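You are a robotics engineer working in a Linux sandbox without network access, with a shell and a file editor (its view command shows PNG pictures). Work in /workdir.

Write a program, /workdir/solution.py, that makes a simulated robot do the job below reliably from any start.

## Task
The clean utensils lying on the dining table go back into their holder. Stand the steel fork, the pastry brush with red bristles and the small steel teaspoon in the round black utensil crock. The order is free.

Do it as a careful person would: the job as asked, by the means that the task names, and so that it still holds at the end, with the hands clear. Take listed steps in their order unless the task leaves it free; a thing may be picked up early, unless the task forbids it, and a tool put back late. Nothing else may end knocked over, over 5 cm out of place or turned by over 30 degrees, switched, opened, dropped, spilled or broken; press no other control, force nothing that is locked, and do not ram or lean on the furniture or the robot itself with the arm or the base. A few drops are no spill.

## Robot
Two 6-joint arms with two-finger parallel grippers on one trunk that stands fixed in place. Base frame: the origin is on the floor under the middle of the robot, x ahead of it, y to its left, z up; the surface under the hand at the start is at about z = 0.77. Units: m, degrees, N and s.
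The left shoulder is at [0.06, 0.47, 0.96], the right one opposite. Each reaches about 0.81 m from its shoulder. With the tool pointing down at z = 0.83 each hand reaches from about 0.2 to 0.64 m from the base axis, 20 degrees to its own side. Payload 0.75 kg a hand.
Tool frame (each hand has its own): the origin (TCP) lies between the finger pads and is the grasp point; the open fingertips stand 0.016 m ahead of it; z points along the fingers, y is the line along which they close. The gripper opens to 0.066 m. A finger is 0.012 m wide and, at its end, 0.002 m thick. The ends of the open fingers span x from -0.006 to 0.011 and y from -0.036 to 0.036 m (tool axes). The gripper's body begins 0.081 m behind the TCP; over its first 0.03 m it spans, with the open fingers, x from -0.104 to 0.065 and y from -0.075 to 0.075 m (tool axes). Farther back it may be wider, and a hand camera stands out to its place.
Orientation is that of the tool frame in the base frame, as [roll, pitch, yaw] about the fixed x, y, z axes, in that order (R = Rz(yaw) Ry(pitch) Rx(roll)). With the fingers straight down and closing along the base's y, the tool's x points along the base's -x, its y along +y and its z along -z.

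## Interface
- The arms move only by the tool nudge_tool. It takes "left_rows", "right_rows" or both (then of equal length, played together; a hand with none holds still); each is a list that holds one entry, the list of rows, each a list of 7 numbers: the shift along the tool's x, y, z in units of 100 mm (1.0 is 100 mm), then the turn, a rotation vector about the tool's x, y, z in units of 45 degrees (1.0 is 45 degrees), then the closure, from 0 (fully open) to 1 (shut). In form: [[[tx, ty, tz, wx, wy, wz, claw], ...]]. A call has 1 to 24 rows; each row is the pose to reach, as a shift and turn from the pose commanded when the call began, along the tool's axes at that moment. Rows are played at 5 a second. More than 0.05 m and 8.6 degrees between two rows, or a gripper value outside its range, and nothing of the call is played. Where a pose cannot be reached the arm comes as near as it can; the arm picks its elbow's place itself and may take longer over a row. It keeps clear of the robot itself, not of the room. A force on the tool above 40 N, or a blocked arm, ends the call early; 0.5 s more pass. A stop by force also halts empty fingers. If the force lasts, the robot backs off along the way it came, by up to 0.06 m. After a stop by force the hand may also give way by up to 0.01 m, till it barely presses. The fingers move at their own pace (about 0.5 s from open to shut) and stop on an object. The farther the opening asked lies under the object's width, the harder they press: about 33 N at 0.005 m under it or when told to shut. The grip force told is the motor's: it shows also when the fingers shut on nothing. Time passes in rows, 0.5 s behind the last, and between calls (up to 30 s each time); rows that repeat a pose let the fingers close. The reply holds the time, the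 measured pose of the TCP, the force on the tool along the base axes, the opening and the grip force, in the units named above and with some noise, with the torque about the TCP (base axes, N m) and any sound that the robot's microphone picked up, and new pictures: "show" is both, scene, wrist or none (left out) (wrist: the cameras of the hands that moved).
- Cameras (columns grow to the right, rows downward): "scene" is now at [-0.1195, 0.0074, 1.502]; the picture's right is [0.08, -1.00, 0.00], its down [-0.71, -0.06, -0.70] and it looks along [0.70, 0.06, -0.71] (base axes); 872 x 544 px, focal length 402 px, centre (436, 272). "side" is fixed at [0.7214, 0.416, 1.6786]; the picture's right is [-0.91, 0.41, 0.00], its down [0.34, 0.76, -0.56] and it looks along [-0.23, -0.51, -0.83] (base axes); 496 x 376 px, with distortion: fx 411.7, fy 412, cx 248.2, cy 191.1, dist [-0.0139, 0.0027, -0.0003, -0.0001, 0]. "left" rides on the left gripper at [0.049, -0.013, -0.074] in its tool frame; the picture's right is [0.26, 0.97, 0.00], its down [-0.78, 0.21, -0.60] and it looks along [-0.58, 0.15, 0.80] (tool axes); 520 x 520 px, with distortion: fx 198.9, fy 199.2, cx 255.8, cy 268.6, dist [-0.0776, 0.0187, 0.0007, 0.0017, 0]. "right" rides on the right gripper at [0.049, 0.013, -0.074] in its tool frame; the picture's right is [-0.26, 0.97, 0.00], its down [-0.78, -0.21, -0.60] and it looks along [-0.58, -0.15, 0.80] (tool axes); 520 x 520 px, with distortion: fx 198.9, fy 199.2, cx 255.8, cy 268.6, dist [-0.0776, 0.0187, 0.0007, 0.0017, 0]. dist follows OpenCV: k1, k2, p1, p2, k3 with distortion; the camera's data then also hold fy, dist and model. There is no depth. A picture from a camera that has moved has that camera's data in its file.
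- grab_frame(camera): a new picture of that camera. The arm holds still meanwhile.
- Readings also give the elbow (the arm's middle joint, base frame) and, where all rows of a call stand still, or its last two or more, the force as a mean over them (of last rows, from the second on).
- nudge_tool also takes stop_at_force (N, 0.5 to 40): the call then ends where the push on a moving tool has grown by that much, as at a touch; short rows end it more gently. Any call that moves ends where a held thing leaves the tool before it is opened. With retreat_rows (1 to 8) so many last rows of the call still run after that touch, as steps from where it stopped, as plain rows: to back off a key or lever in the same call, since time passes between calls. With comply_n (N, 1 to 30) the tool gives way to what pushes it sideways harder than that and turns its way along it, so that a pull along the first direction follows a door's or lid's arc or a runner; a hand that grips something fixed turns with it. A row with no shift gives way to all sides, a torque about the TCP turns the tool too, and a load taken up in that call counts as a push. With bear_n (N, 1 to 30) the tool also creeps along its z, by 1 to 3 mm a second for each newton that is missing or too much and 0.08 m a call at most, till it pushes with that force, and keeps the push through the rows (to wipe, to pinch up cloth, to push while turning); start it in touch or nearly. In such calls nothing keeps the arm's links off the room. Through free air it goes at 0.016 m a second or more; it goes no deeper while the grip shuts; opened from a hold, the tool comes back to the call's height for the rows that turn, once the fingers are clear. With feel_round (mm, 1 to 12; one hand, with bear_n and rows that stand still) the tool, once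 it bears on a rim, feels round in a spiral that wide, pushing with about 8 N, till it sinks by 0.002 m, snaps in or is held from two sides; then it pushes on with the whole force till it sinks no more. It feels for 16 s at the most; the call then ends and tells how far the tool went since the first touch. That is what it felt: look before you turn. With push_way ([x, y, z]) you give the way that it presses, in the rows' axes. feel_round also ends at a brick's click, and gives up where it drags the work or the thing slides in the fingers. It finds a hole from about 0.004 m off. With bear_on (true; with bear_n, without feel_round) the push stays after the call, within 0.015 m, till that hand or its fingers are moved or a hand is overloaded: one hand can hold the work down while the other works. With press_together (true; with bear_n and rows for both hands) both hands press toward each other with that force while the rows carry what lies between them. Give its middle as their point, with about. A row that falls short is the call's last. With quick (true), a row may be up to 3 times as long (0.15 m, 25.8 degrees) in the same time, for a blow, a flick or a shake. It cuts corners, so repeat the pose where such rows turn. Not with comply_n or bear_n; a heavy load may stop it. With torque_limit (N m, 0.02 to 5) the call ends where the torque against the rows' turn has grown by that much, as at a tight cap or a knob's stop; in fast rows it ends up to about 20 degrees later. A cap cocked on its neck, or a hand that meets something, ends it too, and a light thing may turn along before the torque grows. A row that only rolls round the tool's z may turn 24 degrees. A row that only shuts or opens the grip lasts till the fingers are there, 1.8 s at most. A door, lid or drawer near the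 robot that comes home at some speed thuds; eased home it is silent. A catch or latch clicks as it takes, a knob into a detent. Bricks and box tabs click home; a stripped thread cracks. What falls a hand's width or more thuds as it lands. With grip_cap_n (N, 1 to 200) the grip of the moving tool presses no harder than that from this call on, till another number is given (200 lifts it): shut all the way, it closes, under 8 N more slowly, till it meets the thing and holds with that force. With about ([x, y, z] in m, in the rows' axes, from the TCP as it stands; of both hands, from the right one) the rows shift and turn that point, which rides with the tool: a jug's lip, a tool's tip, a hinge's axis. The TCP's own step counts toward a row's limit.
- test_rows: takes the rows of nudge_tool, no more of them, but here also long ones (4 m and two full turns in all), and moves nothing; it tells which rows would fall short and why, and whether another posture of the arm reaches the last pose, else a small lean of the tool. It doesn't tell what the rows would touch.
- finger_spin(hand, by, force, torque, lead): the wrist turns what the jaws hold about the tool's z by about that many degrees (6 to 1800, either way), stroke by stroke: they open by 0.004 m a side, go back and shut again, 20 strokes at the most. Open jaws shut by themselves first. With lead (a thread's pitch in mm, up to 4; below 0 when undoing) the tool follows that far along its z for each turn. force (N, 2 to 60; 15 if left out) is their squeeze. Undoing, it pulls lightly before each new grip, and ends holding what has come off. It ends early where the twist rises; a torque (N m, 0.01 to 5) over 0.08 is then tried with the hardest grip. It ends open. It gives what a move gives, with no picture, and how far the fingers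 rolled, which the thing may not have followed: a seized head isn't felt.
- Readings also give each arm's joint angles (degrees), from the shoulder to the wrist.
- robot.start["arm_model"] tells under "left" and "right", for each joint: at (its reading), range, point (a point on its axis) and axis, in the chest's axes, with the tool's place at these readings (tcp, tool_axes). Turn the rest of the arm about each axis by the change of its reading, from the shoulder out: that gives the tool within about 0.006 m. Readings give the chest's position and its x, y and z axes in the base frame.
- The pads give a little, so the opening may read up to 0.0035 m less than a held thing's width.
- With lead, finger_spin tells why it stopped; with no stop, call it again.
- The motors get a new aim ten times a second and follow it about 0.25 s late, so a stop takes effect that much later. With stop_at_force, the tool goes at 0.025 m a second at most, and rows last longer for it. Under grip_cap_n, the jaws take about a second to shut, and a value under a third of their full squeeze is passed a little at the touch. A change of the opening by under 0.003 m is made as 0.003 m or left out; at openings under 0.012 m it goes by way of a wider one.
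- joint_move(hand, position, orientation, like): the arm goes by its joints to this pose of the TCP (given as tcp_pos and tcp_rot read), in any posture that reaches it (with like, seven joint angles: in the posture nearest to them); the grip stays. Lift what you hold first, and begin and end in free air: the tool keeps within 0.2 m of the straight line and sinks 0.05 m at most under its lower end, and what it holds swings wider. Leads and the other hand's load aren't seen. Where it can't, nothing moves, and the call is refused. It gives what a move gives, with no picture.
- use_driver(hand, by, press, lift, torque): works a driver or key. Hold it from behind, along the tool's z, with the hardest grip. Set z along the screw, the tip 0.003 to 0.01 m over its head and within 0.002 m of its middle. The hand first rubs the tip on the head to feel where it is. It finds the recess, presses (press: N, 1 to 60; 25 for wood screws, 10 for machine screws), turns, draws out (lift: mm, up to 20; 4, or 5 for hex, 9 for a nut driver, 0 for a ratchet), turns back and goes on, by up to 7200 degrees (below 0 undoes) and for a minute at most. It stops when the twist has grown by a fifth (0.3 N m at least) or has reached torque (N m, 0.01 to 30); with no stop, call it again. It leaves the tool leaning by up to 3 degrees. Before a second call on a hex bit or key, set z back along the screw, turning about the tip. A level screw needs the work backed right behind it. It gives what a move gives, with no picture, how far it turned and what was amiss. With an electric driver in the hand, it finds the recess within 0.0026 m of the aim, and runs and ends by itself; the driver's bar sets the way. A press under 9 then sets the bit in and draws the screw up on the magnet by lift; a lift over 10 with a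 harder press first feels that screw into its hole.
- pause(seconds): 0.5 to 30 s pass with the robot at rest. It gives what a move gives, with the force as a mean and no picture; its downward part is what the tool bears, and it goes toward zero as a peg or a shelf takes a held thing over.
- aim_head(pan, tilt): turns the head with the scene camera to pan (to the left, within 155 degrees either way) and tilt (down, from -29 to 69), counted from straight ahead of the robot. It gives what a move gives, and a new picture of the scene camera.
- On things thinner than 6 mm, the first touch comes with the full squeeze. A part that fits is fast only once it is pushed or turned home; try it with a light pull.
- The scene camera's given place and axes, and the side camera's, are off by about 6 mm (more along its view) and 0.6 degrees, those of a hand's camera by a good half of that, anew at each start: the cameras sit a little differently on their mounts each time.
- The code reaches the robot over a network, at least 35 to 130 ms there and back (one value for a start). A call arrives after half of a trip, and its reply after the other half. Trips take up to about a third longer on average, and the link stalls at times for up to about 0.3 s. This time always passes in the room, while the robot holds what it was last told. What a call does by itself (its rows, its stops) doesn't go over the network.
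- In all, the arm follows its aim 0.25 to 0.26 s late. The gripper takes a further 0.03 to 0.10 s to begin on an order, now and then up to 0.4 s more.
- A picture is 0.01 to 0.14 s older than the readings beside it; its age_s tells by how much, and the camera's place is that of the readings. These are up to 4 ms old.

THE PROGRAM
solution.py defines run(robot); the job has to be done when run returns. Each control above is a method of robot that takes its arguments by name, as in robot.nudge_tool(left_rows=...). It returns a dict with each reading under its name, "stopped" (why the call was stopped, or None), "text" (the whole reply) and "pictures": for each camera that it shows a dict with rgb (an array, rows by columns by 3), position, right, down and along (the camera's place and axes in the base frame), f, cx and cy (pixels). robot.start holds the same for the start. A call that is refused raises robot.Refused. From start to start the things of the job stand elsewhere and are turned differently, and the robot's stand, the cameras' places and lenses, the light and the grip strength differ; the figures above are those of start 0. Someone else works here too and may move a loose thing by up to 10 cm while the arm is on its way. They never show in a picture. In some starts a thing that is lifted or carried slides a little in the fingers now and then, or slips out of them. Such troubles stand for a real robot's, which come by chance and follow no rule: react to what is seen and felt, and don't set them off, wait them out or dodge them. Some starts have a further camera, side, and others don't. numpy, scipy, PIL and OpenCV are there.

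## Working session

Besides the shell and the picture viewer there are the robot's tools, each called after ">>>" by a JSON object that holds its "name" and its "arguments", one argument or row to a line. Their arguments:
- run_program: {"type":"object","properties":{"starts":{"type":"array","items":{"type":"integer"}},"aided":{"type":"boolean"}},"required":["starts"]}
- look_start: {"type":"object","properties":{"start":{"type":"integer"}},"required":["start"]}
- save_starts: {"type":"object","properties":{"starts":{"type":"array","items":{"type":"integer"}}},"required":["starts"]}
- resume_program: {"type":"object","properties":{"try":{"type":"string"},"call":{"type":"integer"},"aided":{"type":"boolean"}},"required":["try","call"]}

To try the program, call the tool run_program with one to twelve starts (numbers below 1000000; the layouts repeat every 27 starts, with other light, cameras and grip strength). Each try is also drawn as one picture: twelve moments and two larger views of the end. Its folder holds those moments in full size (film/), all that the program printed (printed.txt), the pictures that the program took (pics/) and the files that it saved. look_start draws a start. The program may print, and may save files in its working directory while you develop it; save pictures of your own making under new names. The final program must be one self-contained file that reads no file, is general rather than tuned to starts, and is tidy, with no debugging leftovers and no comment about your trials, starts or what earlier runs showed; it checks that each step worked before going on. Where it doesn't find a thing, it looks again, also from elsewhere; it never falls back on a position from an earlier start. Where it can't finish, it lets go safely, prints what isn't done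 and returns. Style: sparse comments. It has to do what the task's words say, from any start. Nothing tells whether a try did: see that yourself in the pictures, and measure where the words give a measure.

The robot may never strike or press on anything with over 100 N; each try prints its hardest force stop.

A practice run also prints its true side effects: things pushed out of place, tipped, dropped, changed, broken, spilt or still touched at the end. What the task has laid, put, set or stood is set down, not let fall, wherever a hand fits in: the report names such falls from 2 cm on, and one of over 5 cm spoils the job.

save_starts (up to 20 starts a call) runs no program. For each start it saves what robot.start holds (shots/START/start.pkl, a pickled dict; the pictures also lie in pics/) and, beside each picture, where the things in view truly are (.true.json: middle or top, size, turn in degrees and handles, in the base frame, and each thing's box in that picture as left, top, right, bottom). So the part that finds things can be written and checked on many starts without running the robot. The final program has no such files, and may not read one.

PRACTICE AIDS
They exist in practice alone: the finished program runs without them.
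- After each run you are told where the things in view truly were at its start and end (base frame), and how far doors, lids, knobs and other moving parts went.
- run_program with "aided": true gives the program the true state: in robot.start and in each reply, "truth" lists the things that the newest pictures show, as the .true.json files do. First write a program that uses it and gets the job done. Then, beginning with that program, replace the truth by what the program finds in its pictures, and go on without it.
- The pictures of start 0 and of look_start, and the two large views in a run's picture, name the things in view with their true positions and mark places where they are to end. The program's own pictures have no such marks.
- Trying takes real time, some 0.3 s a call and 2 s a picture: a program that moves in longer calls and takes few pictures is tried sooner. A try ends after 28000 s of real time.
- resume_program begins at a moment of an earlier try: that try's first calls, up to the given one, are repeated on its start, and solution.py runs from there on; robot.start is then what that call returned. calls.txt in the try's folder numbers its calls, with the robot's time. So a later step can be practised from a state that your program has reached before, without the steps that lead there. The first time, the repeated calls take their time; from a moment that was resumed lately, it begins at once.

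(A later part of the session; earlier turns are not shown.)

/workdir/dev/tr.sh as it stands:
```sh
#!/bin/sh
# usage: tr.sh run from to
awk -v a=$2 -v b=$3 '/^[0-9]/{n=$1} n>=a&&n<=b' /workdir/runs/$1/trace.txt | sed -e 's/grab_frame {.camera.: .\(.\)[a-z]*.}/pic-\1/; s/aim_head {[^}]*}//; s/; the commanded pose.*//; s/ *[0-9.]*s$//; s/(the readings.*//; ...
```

>>> {"name": "run_program", "arguments": {
  "starts": [351,353,359,378,380,386,405,407,413,432,434,459],
  "aided": true
}}

```text
start 351: the program ran to its end; ended at 119 s after 55 calls; force stops 0; side effects: none; picture: runs/033_start351/film.png
truly, at the start (base frame, m): teaspoon middle [0.548, 0.199, 0.772], turned 177.0 degrees; utensil crock middle [0.749, -0.179, 0.855], turned 138.0 degrees; pastry brush middle [0.493, 0.031, 0.776], turned 8.0 degrees; fork middle [0.585, -0.17, 0.772], turned -93.0 degrees
truly, at the end (base frame, m): teaspoon middle [0.725, -0.199, 0.835], turned 55.0 degrees; utensil crock middle [0.749, -0.179, 0.855], turned 138.0 degrees; pastry brush middle [0.493, 0.031, 0.776], turned 8.0 degrees; fork middle [0.585, -0.17, 0.772], turned -93.0 degrees

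start 353: the program ran to its end; ended at 116 s after 55 calls; force stops 0; side effects: none; picture: runs/033_start353/film.png
truly, at the start (base frame, m): teaspoon middle [0.43, 0.147, 0.772], turned 123.0 degrees; utensil crock middle [0.772, -0.229, 0.855], turned 94.0 degrees; pastry brush middle [0.622, 0.093, 0.776], turned 38.0 degrees; fork middle [0.503, -0.083, 0.772], turned 159.0 degrees
truly, at the end (base frame, m): teaspoon middle [0.73, -0.239, 0.837], turned 2.0 degrees; utensil crock middle [0.772, -0.229, 0.855], turned 94.0 degrees; pastry brush middle [0.622, 0.093, 0.776], turned 38.0 degrees; fork middle [0.503, -0.083, 0.772], turned 159.0 degrees

start 359: the program ran to its end; ended at 207 s after 88 calls; force stops 0; side effects: none; picture: runs/033_start359/film.png
truly, at the start (base frame, m): teaspoon middle [0.579, 0.228, 0.772], turned -16.0 degrees; utensil crock middle [0.69, -0.077, 0.855], turned -67.0 degrees; pastry brush middle [0.551, 0.075, 0.776], turned -96.0 degrees; fork middle [0.457, -0.088, 0.772], turned 96.0 degrees
truly, at the end (base frame, m): teaspoon middle [0.669, -0.114, 0.835], turned 100.0 degrees; utensil crock middle [0.69, -0.077, 0.855], turned -67.0 degrees; pastry brush middle [0.551, 0.075, 0.776], turned -96.0 degrees; fork middle [0.457, -0.088, 0.772], turned 96.0 degrees
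it is no longer there
stopped in row 13 (right hand): the held thing left the tool

start 378: the program ran to its end; ended at 141 s after 66 calls; force stops 0; side effects: none; picture: runs/033_start378/film.png
truly, at the start (base frame, m): teaspoon middle [0.548, 0.199, 0.772], turned 177.0 degrees; utensil crock middle [0.749, -0.179, 0.855], turned 138.0 degrees; pastry brush middle [0.493, 0.031, 0.776], turned 8.0 degrees; fork middle [0.585, -0.17, 0.772], turned -93.0 degrees
truly, at the end (base frame, m): teaspoon middle [0.725, -0.215, 0.834], turned 21.0 degrees; utensil crock middle [0.749, -0.179, 0.855], turned 138.0 degrees; pastry brush middle [0.493, 0.031, 0.776], turned 8.0 degrees; fork middle [0.585, -0.17, 0.772], turned -93.0 degrees
it is no longer there

start 380: the program ran to its end; ended at 132 s after 62 calls; force stops 0; side effects: none; picture: runs/033_start380/film.png
truly, at the start (base frame, m): teaspoon middle [0.43, 0.147, 0.772], turned 123.0 degrees; utensil crock middle [0.772, -0.229, 0.855], turned 94.0 degrees; pastry brush middle [0.622, 0.093, 0.776], turned 38.0 degrees; fork middle [0.503, -0.083, 0.772], turned 159.0 degrees
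truly, at the end (base frame, m): teaspoon middle [0.729, -0.233, 0.836], turned 11.0 degrees; utensil crock middle [0.772, -0.229, 0.855], turned 94.0 degrees; pastry brush middle [0.622, 0.093, 0.776], turned 38.0 degrees; fork middle [0.503, -0.083, 0.772], turned 159.0 degrees
it is no longer there

start 386: the program ran to its end; ended at 396 s after 184 calls; force stops 0; side effects: none; picture: runs/033_start386/film.png
truly, at the start (base frame, m): teaspoon middle [0.579, 0.228, 0.772], turned -16.0 degrees; utensil crock middle [0.69, -0.077, 0.855], turned -67.0 degrees; pastry brush middle [0.551, 0.075, 0.776], turned -96.0 degrees; fork middle [0.457, -0.088, 0.772], turned 96.0 degrees
truly, at the end (base frame, m): teaspoon middle [0.656, -0.084, 0.833], turned -9.0 degrees; utensil crock middle [0.689, -0.078, 0.855], turned -66.0 degrees; pastry brush middle [0.551, 0.075, 0.776], turned -96.0 degrees; fork middle [0.457, -0.088, 0.772], turned 96.0 degrees
it is no longer there
stopped in row 18 (right hand): the held thing left the tool
stopped in row 8 (right hand): the held thing left the tool
stopped in row 9 (right hand): the held thing left the tool
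stopped in row 14 (right hand): the held thing left the tool
it cannot be taken as planned

start 405: the program ran to its end; ended at 166 s after 74 calls; force stops 0; side effects: none; picture: runs/033_start405/film.png
truly, at the start (base frame, m): teaspoon middle [0.548, 0.199, 0.772], turned 177.0 degrees; utensil crock middle [0.749, -0.179, 0.855], turned 138.0 degrees; pastry brush middle [0.493, 0.031, 0.776], turned 8.0 degrees; fork middle [0.585, -0.17, 0.772], turned -93.0 degrees
truly, at the end (base frame, m): teaspoon middle [0.728, -0.204, 0.836], turned 40.0 degrees; utensil crock middle [0.749, -0.179, 0.855], turned 138.0 degrees; pastry brush middle [0.493, 0.031, 0.776], turned 8.0 degrees; fork middle [0.585, -0.17, 0.772], turned -93.0 degrees
the fingers missed it

start 407: the program ran to its end; ended at 237 s after 125 calls; force stops 0; side effects: none; picture: runs/033_start407/film.png
truly, at the start (base frame, m): teaspoon middle [0.43, 0.147, 0.772], turned 123.0 degrees; utensil crock middle [0.772, -0.229, 0.855], turned 94.0 degrees; pastry brush middle [0.622, 0.093, 0.776], turned 38.0 degrees; fork middle [0.503, -0.083, 0.772], turned 159.0 degrees
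truly, at the end (base frame, m): teaspoon middle [0.73, -0.228, 0.836], turned -21.0 degrees; utensil crock middle [0.772, -0.229, 0.855], turned 94.0 degrees; pastry brush middle [0.622, 0.093, 0.776], turned 38.0 degrees; fork middle [0.503, -0.083, 0.772], turned 159.0 degrees
stopped in row 9 (right hand): the held thing left the tool
stopped in row 8 (right hand): the held thing left the tool

start 413: the program ran to its end; ended at 109 s after 55 calls; force stops 0; side effects: none; picture: runs/033_start413/film.png
truly, at the start (base frame, m): teaspoon middle [0.579, 0.228, 0.772], turned -16.0 degrees; utensil crock middle [0.69, -0.077, 0.855], turned -67.0 degrees; pastry brush middle [0.551, 0.075, 0.776], turned -96.0 degrees; fork middle [0.457, -0.088, 0.772], turned 97.0 degrees
truly, at the end (base frame, m): teaspoon middle [0.651, -0.072, 0.835], turned -21.0 degrees; utensil crock middle [0.69, -0.077, 0.855], turned -67.0 degrees; pastry brush middle [0.551, 0.075, 0.776], turned -96.0 degrees; fork middle [0.457, -0.088, 0.772], turned 97.0 degrees

start 432: the program ran to its end; ended at 155 s after 74 calls; force stops 0; side effects: none; picture: runs/033_start432/film.png
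truly, at the start (base frame, m): teaspoon middle [0.548, 0.199, 0.772], turned 177.0 degrees; utensil crock middle [0.749, -0.179, 0.855], turned 138.0 degrees; pastry brush middle [0.493, 0.031, 0.776], turned 8.0 degrees; fork middle [0.585, -0.17, 0.772], turned -93.0 degrees
truly, at the end (base frame, m): teaspoon middle [0.727, -0.215, 0.834], turned 18.0 degrees; utensil crock middle [0.749, -0.179, 0.855], turned 138.0 degrees; pastry brush middle [0.493, 0.031, 0.776], turned 8.0 degrees; fork middle [0.585, -0.17, 0.772], turned -93.0 degrees
the fingers missed it

start 434: the program ran to its end; ended at 112 s after 54 calls; force stops 0; side effects: none; picture: runs/033_start434/film.png
truly, at the start (base frame, m): teaspoon middle [0.43, 0.147, 0.772], turned 123.0 degrees; utensil crock middle [0.772, -0.229, 0.855], turned 94.0 degrees; pastry brush middle [0.622, 0.093, 0.776], turned 38.0 degrees; fork middle [0.503, -0.083, 0.772], turned 159.0 degrees
truly, at the end (base frame, m): teaspoon middle [0.729, -0.24, 0.837], turned 10.0 degrees; utensil crock middle [0.772, -0.229, 0.855], turned 94.0 degrees; pastry brush middle [0.622, 0.093, 0.776], turned 38.0 degrees; fork middle [0.503, -0.083, 0.772], turned 159.0 degrees

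start 459: the program ran to its end; ended at 181 s after 83 calls; force stops 0; side effects: none; picture: runs/033_start459/film.png
truly, at the start (base frame, m): teaspoon middle [0.548, 0.199, 0.772], turned 177.0 degrees; utensil crock middle [0.749, -0.179, 0.855], turned 138.0 degrees; pastry brush middle [0.493, 0.031, 0.776], turned 8.0 degrees; fork middle [0.585, -0.17, 0.772], turned -93.0 degrees
truly, at the end (base frame, m): teaspoon middle [0.72, -0.216, 0.836], turned 25.0 degrees; utensil crock middle [0.749, -0.179, 0.855], turned 138.0 degrees; pastry brush middle [0.493, 0.031, 0.776], turned 8.0 degrees; fork middle [0.585, -0.17, 0.772], turned -93.0 degrees
it is no longer there
stopped in row 8 (right hand): the held thing left the tool
```

```bash
cd /workdir; python3 dev/land.py te 'runs/033*'; for r in 405 432; do grep -n -B14 -A6 "w0.000\|w0.001" runs/033_start$r/trace.txt | grep -v miss | cut -c1-200 | head -40; done
```

```text
033_start351 b  60 fall 72 lean 24 foot [-6  1] upper r47 -> lean 11 dfoot [24 -9] upper [43 -7] end 11 ance>stand>let_go>grip
033_start353 b  54 fall 71 lean 18 foot [ 9 -2] upper r49 -> lean 18 dfoot [12 13] upper [61 17] end 18 ance>stand>let_go>grip
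033_start359 b  60 fall 78 lean 15 foot [-1 11] upper r34 -> lean 22 dfoot [29 -4] upper [29 56] end 22 exp>advance>stand>move
033_start378 b  55 fall 66 lean 20 foot [0 7] upper r45 -> lean 24 dfoot [17 13] upper [67  1] end 24 ance>stand>let_go>grip
033_start380 b  60 fall 74 lean 17 foot [ 7 -7] upper r46 -> lean 18 dfoot [16 11] upper [61 18] end 18 ance>stand>let_go>grip
033_start386 b -59 fall 62 lean 12 foot [ 7 11] upper r36 -> lean 27 dfoot [-1 -2] upper [ 58 -20] end 27 ance>stand>let_go>grip
033_start405 b  55 fall 64 lean 21 foot [-3  1] upper r43 -> lean  1 dfoot [35  1] upper [34  2] end  1 ance>stand>let_go>grip
033_start407 b  55 fall 70 lean 17 foot [ 6 -4] upper r44 -> lean 21 dfoot [13 14] upper [64  2] end 21 ance>stand>let_go>grip
033_start413 b  55 fall 60 lean 13 foot [2 0] upper r31 -> lean 22 dfoot [14 -4] upper [ 50 -39] end 22 ance>stand>let_go>grip
033_start432 b  54 fall 71 lean 21 foot [ 0 11] upper r48 -> lean 25 dfoot [13 13] upper [65  5] end 25 ance>stand>let_go>grip
033_start434 b  55 fall 71 lean 17 foot [10  0] upper r48 -> lean 15 dfoot [15 12] upper [57 21] end 15 ance>stand>let_go>grip
033_start459 b  55 fall 62 lean 15 foot [9 5] upper r43 -> lean 19 dfoot [17  8] upper [67 -2] end 19 ance>stand>let_go>grip
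14-# closely (0.549 0.199 y-176 s0.46)
15-# refit l c0.3 [0.5701 0.2003 0.7730 h-6 t10] te in45.0 b-100 op36 sl12
16-8 _exp>advance>relay>pick>settle>move l t19 rows 3 [0.5670 0.2002 0.7891] h-6 t9.7 l0.1 F9 w0.0360 g0   2.5s
18-9 _exp>advance>relay>pick>settle>move l t20 rows 2 [0.5698 0.2006 0.7898] h-6 t10.0 l-0.0 F23 w0.0360 g0   1.9s
20-10 _exp>advance>relay>pick>touch_down>move l t22 rows 5 [0.5696 0.2018 0.7754] h-6 t10.1 l0.2 F6 w0.0360 g0   4.2s
22-11 _exp>advance>relay>pick>touch_down l t23 rows 3 [0.5693 0.2019 0.7735] h-6 t10.1 l0.2 F15 w0.0357 g0   2.2s
23-12 _exp>advance>relay>pick>touch_down l t24 rows 3 [0.5693 0.2018 0.7735] h-6 t10.1 l0.2 F19 w0.0356 g0   2.4s
24-13 _exp>advance>relay>pick>touch_down l t25 rows 2 [0.5692 0.2019 0.7737] h-6 t10.0 l0.3 F17 w0.0359 g0   2.0s
25-14 _exp>advance>relay>pick>look_closely>look grab_frame {'camera': 'left'} te [0.548, 0.199, 0.772] y177 z[0.77, 0.775] 3.1s
26-# closely (0.540 0.200 y-176 s0.44)
27-# touch -0.0074 -0.0003 0.0007
28:15 _exp>advance>relay>pick>grip l t27 rows 3 [0.5692 0.1992 0.7752] h-6 t10.0 l0.1 F13 w0.0000 g26   3.1s
29-16 _exp>clear_hands>grip l t29 rows 3 [0.5717 0.2039 0.7757] h-6 t10.2 l0.4 F10 w0.0297 g0   3.7s
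30-17 _exp>clear_hands>move l t31 rows 7 [0.5710 0.2051 0.8234] h-6 t9.9 l0.6 F9 w0.0300 g0   4.4s
32-18 _exp>clear_hands>travel l t35 rows 19 [0.2711 0.4484 1.1188] h-0 t0.4 l-0.1 F9 w0.0300 g0   9.4s
34-19 _exp>clear_hands>rest_at>hop l t36 rows 0 [0.2707 0.4497 1.1194] h-0 t0.3 l-0.1 F5 w0.0300 g0   1.6s
54-31 _exp>advance>stand>pick>look_closely>look grab_frame {'camera': 'right'} te [0.47, 0.127, 0.772] y53 z[0.77, 0.775] 1.9s
55-# closely (0.465 0.112 y54 s0.51)
56-# refit r c8.3 [0.4369 0.0730 0.7751 h51 t35] te in14.0 b55 op36 sl12
57-32 _exp>advance>stand>pick>settle>move r t70 rows 3 [0.4364 0.0717 0.7930] h51 t34.9 l-0.2 F8 w0.0361 g0   2.9s
59-33 _exp>advance>stand>pick>touch_down>move r t72 rows 4 [0.4367 0.0725 0.7774] h51 t34.9 l-0.2 F21 w0.0361 g0   4.0s
61-34 _exp>advance>stand>pick>touch_down r t73 rows 3 [0.4369 0.0726 0.7738] h51 t34.9 l-0.2 F18 w0.0361 g0   2.4s
62-35 _exp>advance>stand>pick>touch_down r t74 rows 3 [0.4368 0.0732 0.7715] h51 t35.0 l-0.1 F18 w0.0361 g0   2.6s
63-36 _exp>advance>stand>pick>touch_down r t76 rows 3 [0.4377 0.0738 0.7716] h51 t35.3 l-0.1 F27 w0.0361 g0   2.5s
64-37 _exp>advance>stand>pick>touch_down r t76 rows 2 [0.4380 0.0741 0.7715] h51 t35.4 l-0.1 F8 w0.0358 g0   3.3s
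65-38 _exp>advance>stand>pick>look_closely>look grab_frame {'camera': 'right'} te [0.47, 0.127, 0.772] y53 z[0.77, 0.775] 1.9s
66-# closely (0.467 0.115 y55 s0.43)
67-# touch -0.0016 -0.0000 -0.0036
68:39 _exp>advance>stand>pick>grip r t78 rows 3 [0.4450 0.0688 0.7713] h51 t35.3 l-0.5 F9 w0.0000 g17   4.0s
69-40 _exp>clear_hands>grip r t80 rows 3 [0.4341 0.0765 0.7716] h52 t35.3 l-0.2 F7 w0.0294 g0   2.9s
70-41 _exp>clear_hands>move r t82 rows 8 [0.4323 0.0756 0.8178] h52 t34.8 l-0.2 F9 w0.0300 g0   5.0s
72-42 _exp>clear_hands>travel r t88 rows 24 [0.2689 -0.4489 1.1192] h-0 t0.6 l0.1 F9 w0.0300 g0   12.7s
74-43 _exp>clear_hands>rest_at>hop r t88 rows 0 [0.2689 -0.4500 1.1185] h-0 t-0.0 l0.0 F8 w0.0300 g0   3.8s
```

```bash
cd /workdir; for m in black autopep8 yapf pyflakes pycodestyle ruff; do python3 -c "import $m" 2>/dev/null && echo have $m; done; cat src/* | awk 'length>120' | wc -l; cat src/* | awk 'length>130' | wc -l; cat src/* | awk 'length>110' | wc -l; cat src/* | awk 'length>100' | wc -l; python3 --version; for r in 351 405; do python3 dev/land.py te runs/033_start$r; tail -2 runs/033_start$r/trace.txt | cut -c1-200; done
```

```text
36
14
78
139
Python 3.13.15
033_start351 b  60 fall 72 lean 24 foot [-6  1] upper r47 -> lean 11 dfoot [24 -9] upper [43 -7] end 11 ance>stand>let_go>grip
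55 _exp>survey aim_head {'pan': 0, 'tilt': 47} te [0.725, -0.199, 0.835] y55 z[0.774, 0.896]; fo [0.585, -0.17, 0.772] y-93 z[0.77, 0.775] 3.5s
# survey [ 0.7565 -0.1875] {fo(0.589 -0.177 y-91 s0.45) pa(0.493 0.022 y9 s0.60)} 0.6238
033_start405 b  55 fall 64 lean 21 foot [-3  1] upper r43 -> lean  1 dfoot [35  1] upper [34  2] end  1 ance>stand>let_go>grip
74 _exp>survey aim_head {'pan': 0, 'tilt': 47} te [0.728, -0.204, 0.836] y40 z[0.774, 0.898]; fo [0.585, -0.17, 0.772] y-93 z[0.77, 0.775] 4.1s
# survey [ 0.746  -0.1845] {fo(0.576 -0.173 y-92 s0.50) pa(0.485 0.024 y8 s0.54)} 0.6317
```

View /workdir/runs/033_start386/film.png

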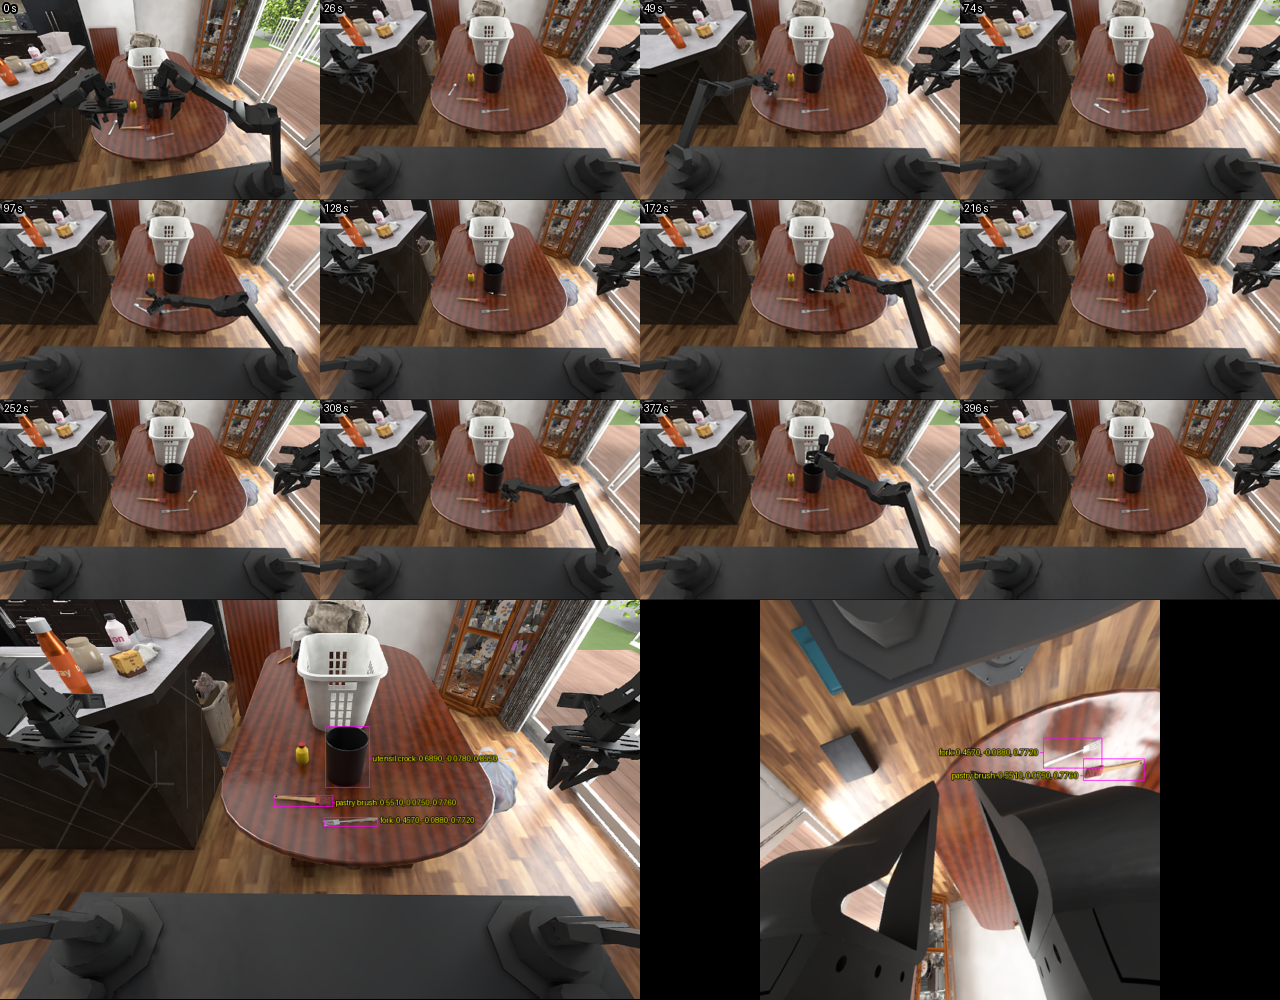

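```bash
cd /workdir; grep -n -A8 "left the tool" runs/033_start359/trace.txt | cut -c1-190 | head -20; grep -n '.\{117,\}' src/*.py | cut -c1-60 | wc -l; grep -n '.\{121,\}' src/*.py
```

```text
108:59 _exp>advance>stand>move r t119 rows 13 [0.6513 -0.0717 0.9645] h180 t-77.1 l0.1 F8 w0.0000 g20 stopped in row 13 (right hand): the held thing left the tool; the commanded pose is now 
109-60 _exp>advance>stand>move r t123 rows 17 [0.6428 -0.0726 1.1177] h180 t-78.5 l-0.9 F9 w0.0000 g20   7.4s
110-      miss mm [-4.1 -1.8 20.2] deg [-0.2 -1.2 -0.9]
111-61 _exp>clear_hands>travel r t128 rows 22 [0.5144 -0.3709 1.1483] h102 t-32.9 l-42.2 F16 w0.0000 g20   10.2s
112-62 _exp>clear_hands>travel r t133 rows 22 [0.2652 -0.4533 1.1259] h0 t1.5 l0.8 F15 w0.0000 g20   9.1s
113-      miss mm [-4.8 -3.3  5.9] deg [0.2 1.5 0.8]
114-63 _exp>clear_hands>rest_at>hop r t134 rows 0 [0.2690 -0.4506 1.1208] h0 t0.1 l0.3 F6 w0.0000 g21   3.2s
115-64 _exp>survey aim_head {'pan': 0, 'tilt': 47} te [0.669, -0.114, 0.835] y100 z[0.774, 0.896] 3.3s
116-# survey [ 0.7065 -0.087 ] {fo(0.465 -0.098 y96 s0.57) pa(0.563 0.073 y-96 s0.53)} 0.7270
49
src/a_geometry.py:153:    return np.array([np.vstack([np.column_stack([a * half, b * (opening / 2 + c * thick), z]) for a in (-1, 1) for c in (0, 1)])
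src/b_vision.py:38:    x = np.concatenate([np.linspace(1.1, front + depth, 6)[:-1], front + depth * (1 + np.cos(angle)), np.linspace(front + depth, 1.1, 6)[1:]])
src/b_vision.py:134:        return 0.6 * darker(circle(places, MOUTH), reach).mean(-1) + 0.4 * wall.mean(-1) - 500 * (places[:, 2] - RIM) ** 2
src/b_vision.py:157:        return np.nan_to_num(edges(places, reach), nan=0.4).mean((0, 2)) - norm((places - [*guess, RIM]) * [2, 2, 8]) ** 2
src/b_vision.py:160:    fits = [climb(lambda p: score(p, 4) + score(p, 2), place, 0.002, 3) for place in places[np.argsort(-score(places, 7))[:8]]]
src/b_vision.py:184:        flat[(room.inside(points[::4, ::4, :2]).repeat(4, 0).repeat(4, 1)[:len(flat), :len(flat)] < 0.005) | (points[..., 0] > FAR)] = np.nan
src/b_vision.py:197:            score = sum(np.minimum(left[rim - 2 + r:, rim + c:][:inner, :inner], right[rim - 2 - r:, rim + c:][:inner, :inner])
src/b_vision.py:228:        total = np.average(np.nan_to_num(share, nan=UNSEEN), -1, weights * np.where(np.isnan(share), 0.4, 1)) - 2 * (fits[:, 3] - 1) ** 2
src/b_vision.py:247:        return max((fit_utensil(view, maps, name, [*xy, thing.yaw], table, part) for xy in guesses), key=lambda fit: fit.score)
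src/b_vision.py:267:            gain = fit.score - SHOWS - 0.07 * (name not in wanted) - 0.03 * sum(norm(fit.middle - xy) < 0.03 for xy in room.misses)
src/b_vision.py:270:                gain += 0.05 * np.exp(-(norm(fit.middle - known.middle) / 0.04) ** 2) * max(np.cos(fit.yaw - known.yaw), 0.5)
src/c_plan.py:52:        gaps = [self.gap_to_tall(points, crock), self.gap_to_tall(forearm) - 0.035, points[..., local[:, 2] < -0.06, 2] - TABLE,
src/c_plan.py:84:    """How to let the held utensil down into the crock, already leaning towards a free part of the wall near its foot."""
src/c_plan.py:87:    heading, slant, offset, aside = grid(np.arange(0, 360, 6) * DEG, np.array([-17, -13, 13, 17] if short else [-13, -9, 9, 13]) * DEG,
src/c_plan.py:89:    # A long utensil's foot strays the way the fingers point; the short one's skips towards the wall, more so if that is the near one.
src/c_plan.py:133:    return poses(xy + ahead[..., None] * unit(heading), TABLE + 0.002 * np.cos(tilt) + 0.006 * np.abs(np.sin(tilt)), heading, tilt)
src/c_plan.py:153:    """Grasps at these angles, best first: on the handle's end, or nearer the middle and more askew if only to carry it."""
src/c_plan.py:159:    taken = width_at(kind, inset) / 2 + np.abs(np.sin(skew)) * (0.006 + 0.6 * kind.height * np.tan(np.abs(pose[:, 4]) + 0.3))
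src/c_plan.py:163:    cost += 2 * carry * (inset / kind.balance - 1) ** 2 + 2 * squeeze(room.inside(xy), 0.025, 0.0) + squeeze(slack, 0.011, 0.007)
src/c_plan.py:175:    jaws = pose[:, None, :2] + np.linspace(-1, 1, 5)[:, None] * ((opening / 2 + 0.006)[:, None] * unit(pose[:, 3] + np.pi / 2))[:, None]
src/c_plan.py:177:    swept = np.hstack([pose[:, None, :2] + span[..., None] * unit(thing.yaw + share * skew)[:, None] for share in (0.5, 1)])
src/c_plan.py:180:    return [Grasp(cost[k], hand, pose[k], Hold(name, inset[k], angle[k]), opening[k], slack[k]) for k in np.argsort(cost) if gap[k] > 0.012]
src/c_plan.py:199:    hoped = np.min([table_strain(taker, table_poses(handle, yaw[keep] + np.pi * (a < 0), np.full(len(keep), np.sign(a) * np.pi / 2 - a))) + extra
src/c_plan.py:223:    return cost + squeeze(room.inside(body).min(-1), 0.06, 0.02) + squeeze(room.gap_to_lying(body, name).min(-1), 0.025, 0.0)
src/c_plan.py:227:    """A stroke of the shut fingertips, from behind or on top of the utensil, out of a place where it is hard to grasp."""
src/c_plan.py:238:    gain = crowding(room, name, start + stroke - spot[:, :1] * unit(yaw), yaw) - crowding(room, name, thing.middle, np.array(thing.yaw))
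src/c_plan.py:239:    k, heading, tilt = grid(np.flatnonzero((gain < -0.3) & (doubt < 9)), np.arange(0, 360, 15) * DEG, np.array([-35, -20, 0, 20, 38]) * DEG)
src/c_plan.py:247:        gap = np.min([room.clearance(hand, inverse(hand, pose[keep]), 0.02) for pose in (first, first + 0.08 * UP, last)], 0)
src/c_plan.py:266:    plans = [Plan(g.cost, g, None, angles) for hand, angles in takers.items() for g in grasps(room, hand, name, thing, angles)[:1]]
src/c_plan.py:273:                plans.append(Plan(grasp.cost + RELAY_COST + staging(room, grasp, taker, angles)[0], grasp, taker, angles))
src/c_plan.py:312:            cost += 0.5 * squeeze(gap, 0.055, 0.03).mean() + 0.3 * squeeze(gap.min(), min(0.045, ends), min(0.045, ends) - 0.01)
src/d_arm.py:32:        rows = np.column_stack([(tcp - tcp0) @ R0 / 0.1, Rotation.from_matrix(R0.T @ R).as_rotvec() / (45 * DEG), closure])
src/e_job.py:53:            self.travel(arm, pose_of(*forward(arm.hand, inverse(arm.hand, pose - 0.03 * np.r_[unit(pose[3]), 0, 0, 0, 0]))[:2]))
src/e_job.py:104:            return np.abs(wrap(other.pose[3:] - grasp.pose[3:])).sum() / (8 * DEG) + norm(other.pose[:2] - grasp.pose[:2]) / 0.03
src/e_job.py:132:            if abs(aside) < max(0.6 * grasp.slack, 0.004) and -max(0.004, 0.3 * inset) < ahead < max(0.007, 0.3 * inset):
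src/e_job.py:266:        print(f"Not done: the {name} " + ("still lies on the table." if job.room and name in job.room.lying else "is not to be seen."))
```

```bash
cd /workdir; dev/tr.sh 033_start359 46 61 | cut -c1-200
```

```text
46 _exp>advance>stand>pick>touch_down r t92 r3 [0.3856 0.0514 0.7714] h58 t29.9 l-0.2 F8 w0.0359 g0
47 _exp>advance>stand>pick>look_closely>look pic-r te [0.419, 0.096, 0.772] y56 z[0.77, 0.775]
# closely (0.408 0.098 y61 s0.38)
# touch -0.0037 -0.0032 -0.0034
48 _exp>advance>stand>pick>grip r t94 r3 [0.3862 0.0500 0.7705] h58 t29.7 l-0.3 F6 w0.0111 g26
49 _exp>advance>stand>pick>move r t96 r8 [0.3844 0.0484 0.8069] h58 t29.3 l-0.3 F10 w0.0111 g26 miss [-1.7 -1.7 -3.6] 
# release c7.3 [0.6520 -0.0818 0.9567 h-180 t-77] foot[-3. 0.] head[-65. 0.] te in10.3 b60
50 _exp>advance>stand>travel r t100 r18 [0.4704 -0.0045 0.8966] h104 t7.5 l-37.7 F9 w0.0111 g26
51 _exp>advance>stand>travel r t104 r18 [0.5511 -0.0751 1.0321] h168 t-54.9 l-29.4 F8 w0.0111 g26
52 _exp>advance>stand>travel r t108 r18 [0.6461 -0.0815 1.0866] h-180 t-76.6 l0.0 F29 w0.0109 g26 miss [-0.9 0.3 -2.9] 
53 _exp>advance>stand>crock_moved pic-s te [0.669, -0.095, 1.021] y15 z[0.957, 1.085]
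# crock [ 0.708 -0.0875] 0.5463
54 _exp>advance>stand>move r t111 r9 [0.6484 -0.0815 1.0078] h-180 t-77.0 l-0.4 F5 w0.0109 g26 miss [-1.4 0.3 -2.1] 
55 _exp>advance>stand>look pic-r te [0.672, -0.099, 0.941] y14 z[0.877, 1.005]
# rim [ 0.7105 -0.0608 0.946 ]
# release c7.4 [0.6588 -0.0713 0.9567 h-180 t-77] foot[-3. 0.] head[-65. 0.] te in10.3 b60
56 _exp>advance>stand>move r t114 r8 [0.6584 -0.0707 0.9787] h-180 t-77.1 l0.0 F6 w0.0109 g26 miss [-0.3 0.6 -1.3] 
57 _exp>advance>stand>look pic-r te [0.682, -0.089, 0.913] y13 z[0.849, 0.977]
# rim [ 0.6968 -0.0598 0.954 ]
# release c7.3 [0.6519 -0.0708 0.9567 h-180 t-77] foot[-3. 0.] head[-65. 0.] te in10.3 b60
58 _exp>advance>stand>settle>move r t116 r6 [0.6527 -0.0727 0.9815] h180 t-77.2 l-0.1 F30 w0.0109 g26 miss [ 0.7 -1.9 -0.5] 
59 _exp>advance>stand>move r t119 r13 [0.6513 -0.0717 0.9645] h180 t-77.1 l0.1 F8 w0.0000 g20 stopped in row 13 (right hand): the held thing left the tool
60 _exp>advance>stand>move r t123 r17 [0.6428 -0.0726 1.1177] h180 t-78.5 l-0.9 F9 w0.0000 g20 miss [-4.1 -1.8 20.2] 
61 _exp>clear_hands>travel r t128 r22 [0.5144 -0.3709 1.1483] h102 t-32.9 l-42.2 F16 w0.0000 g20
```

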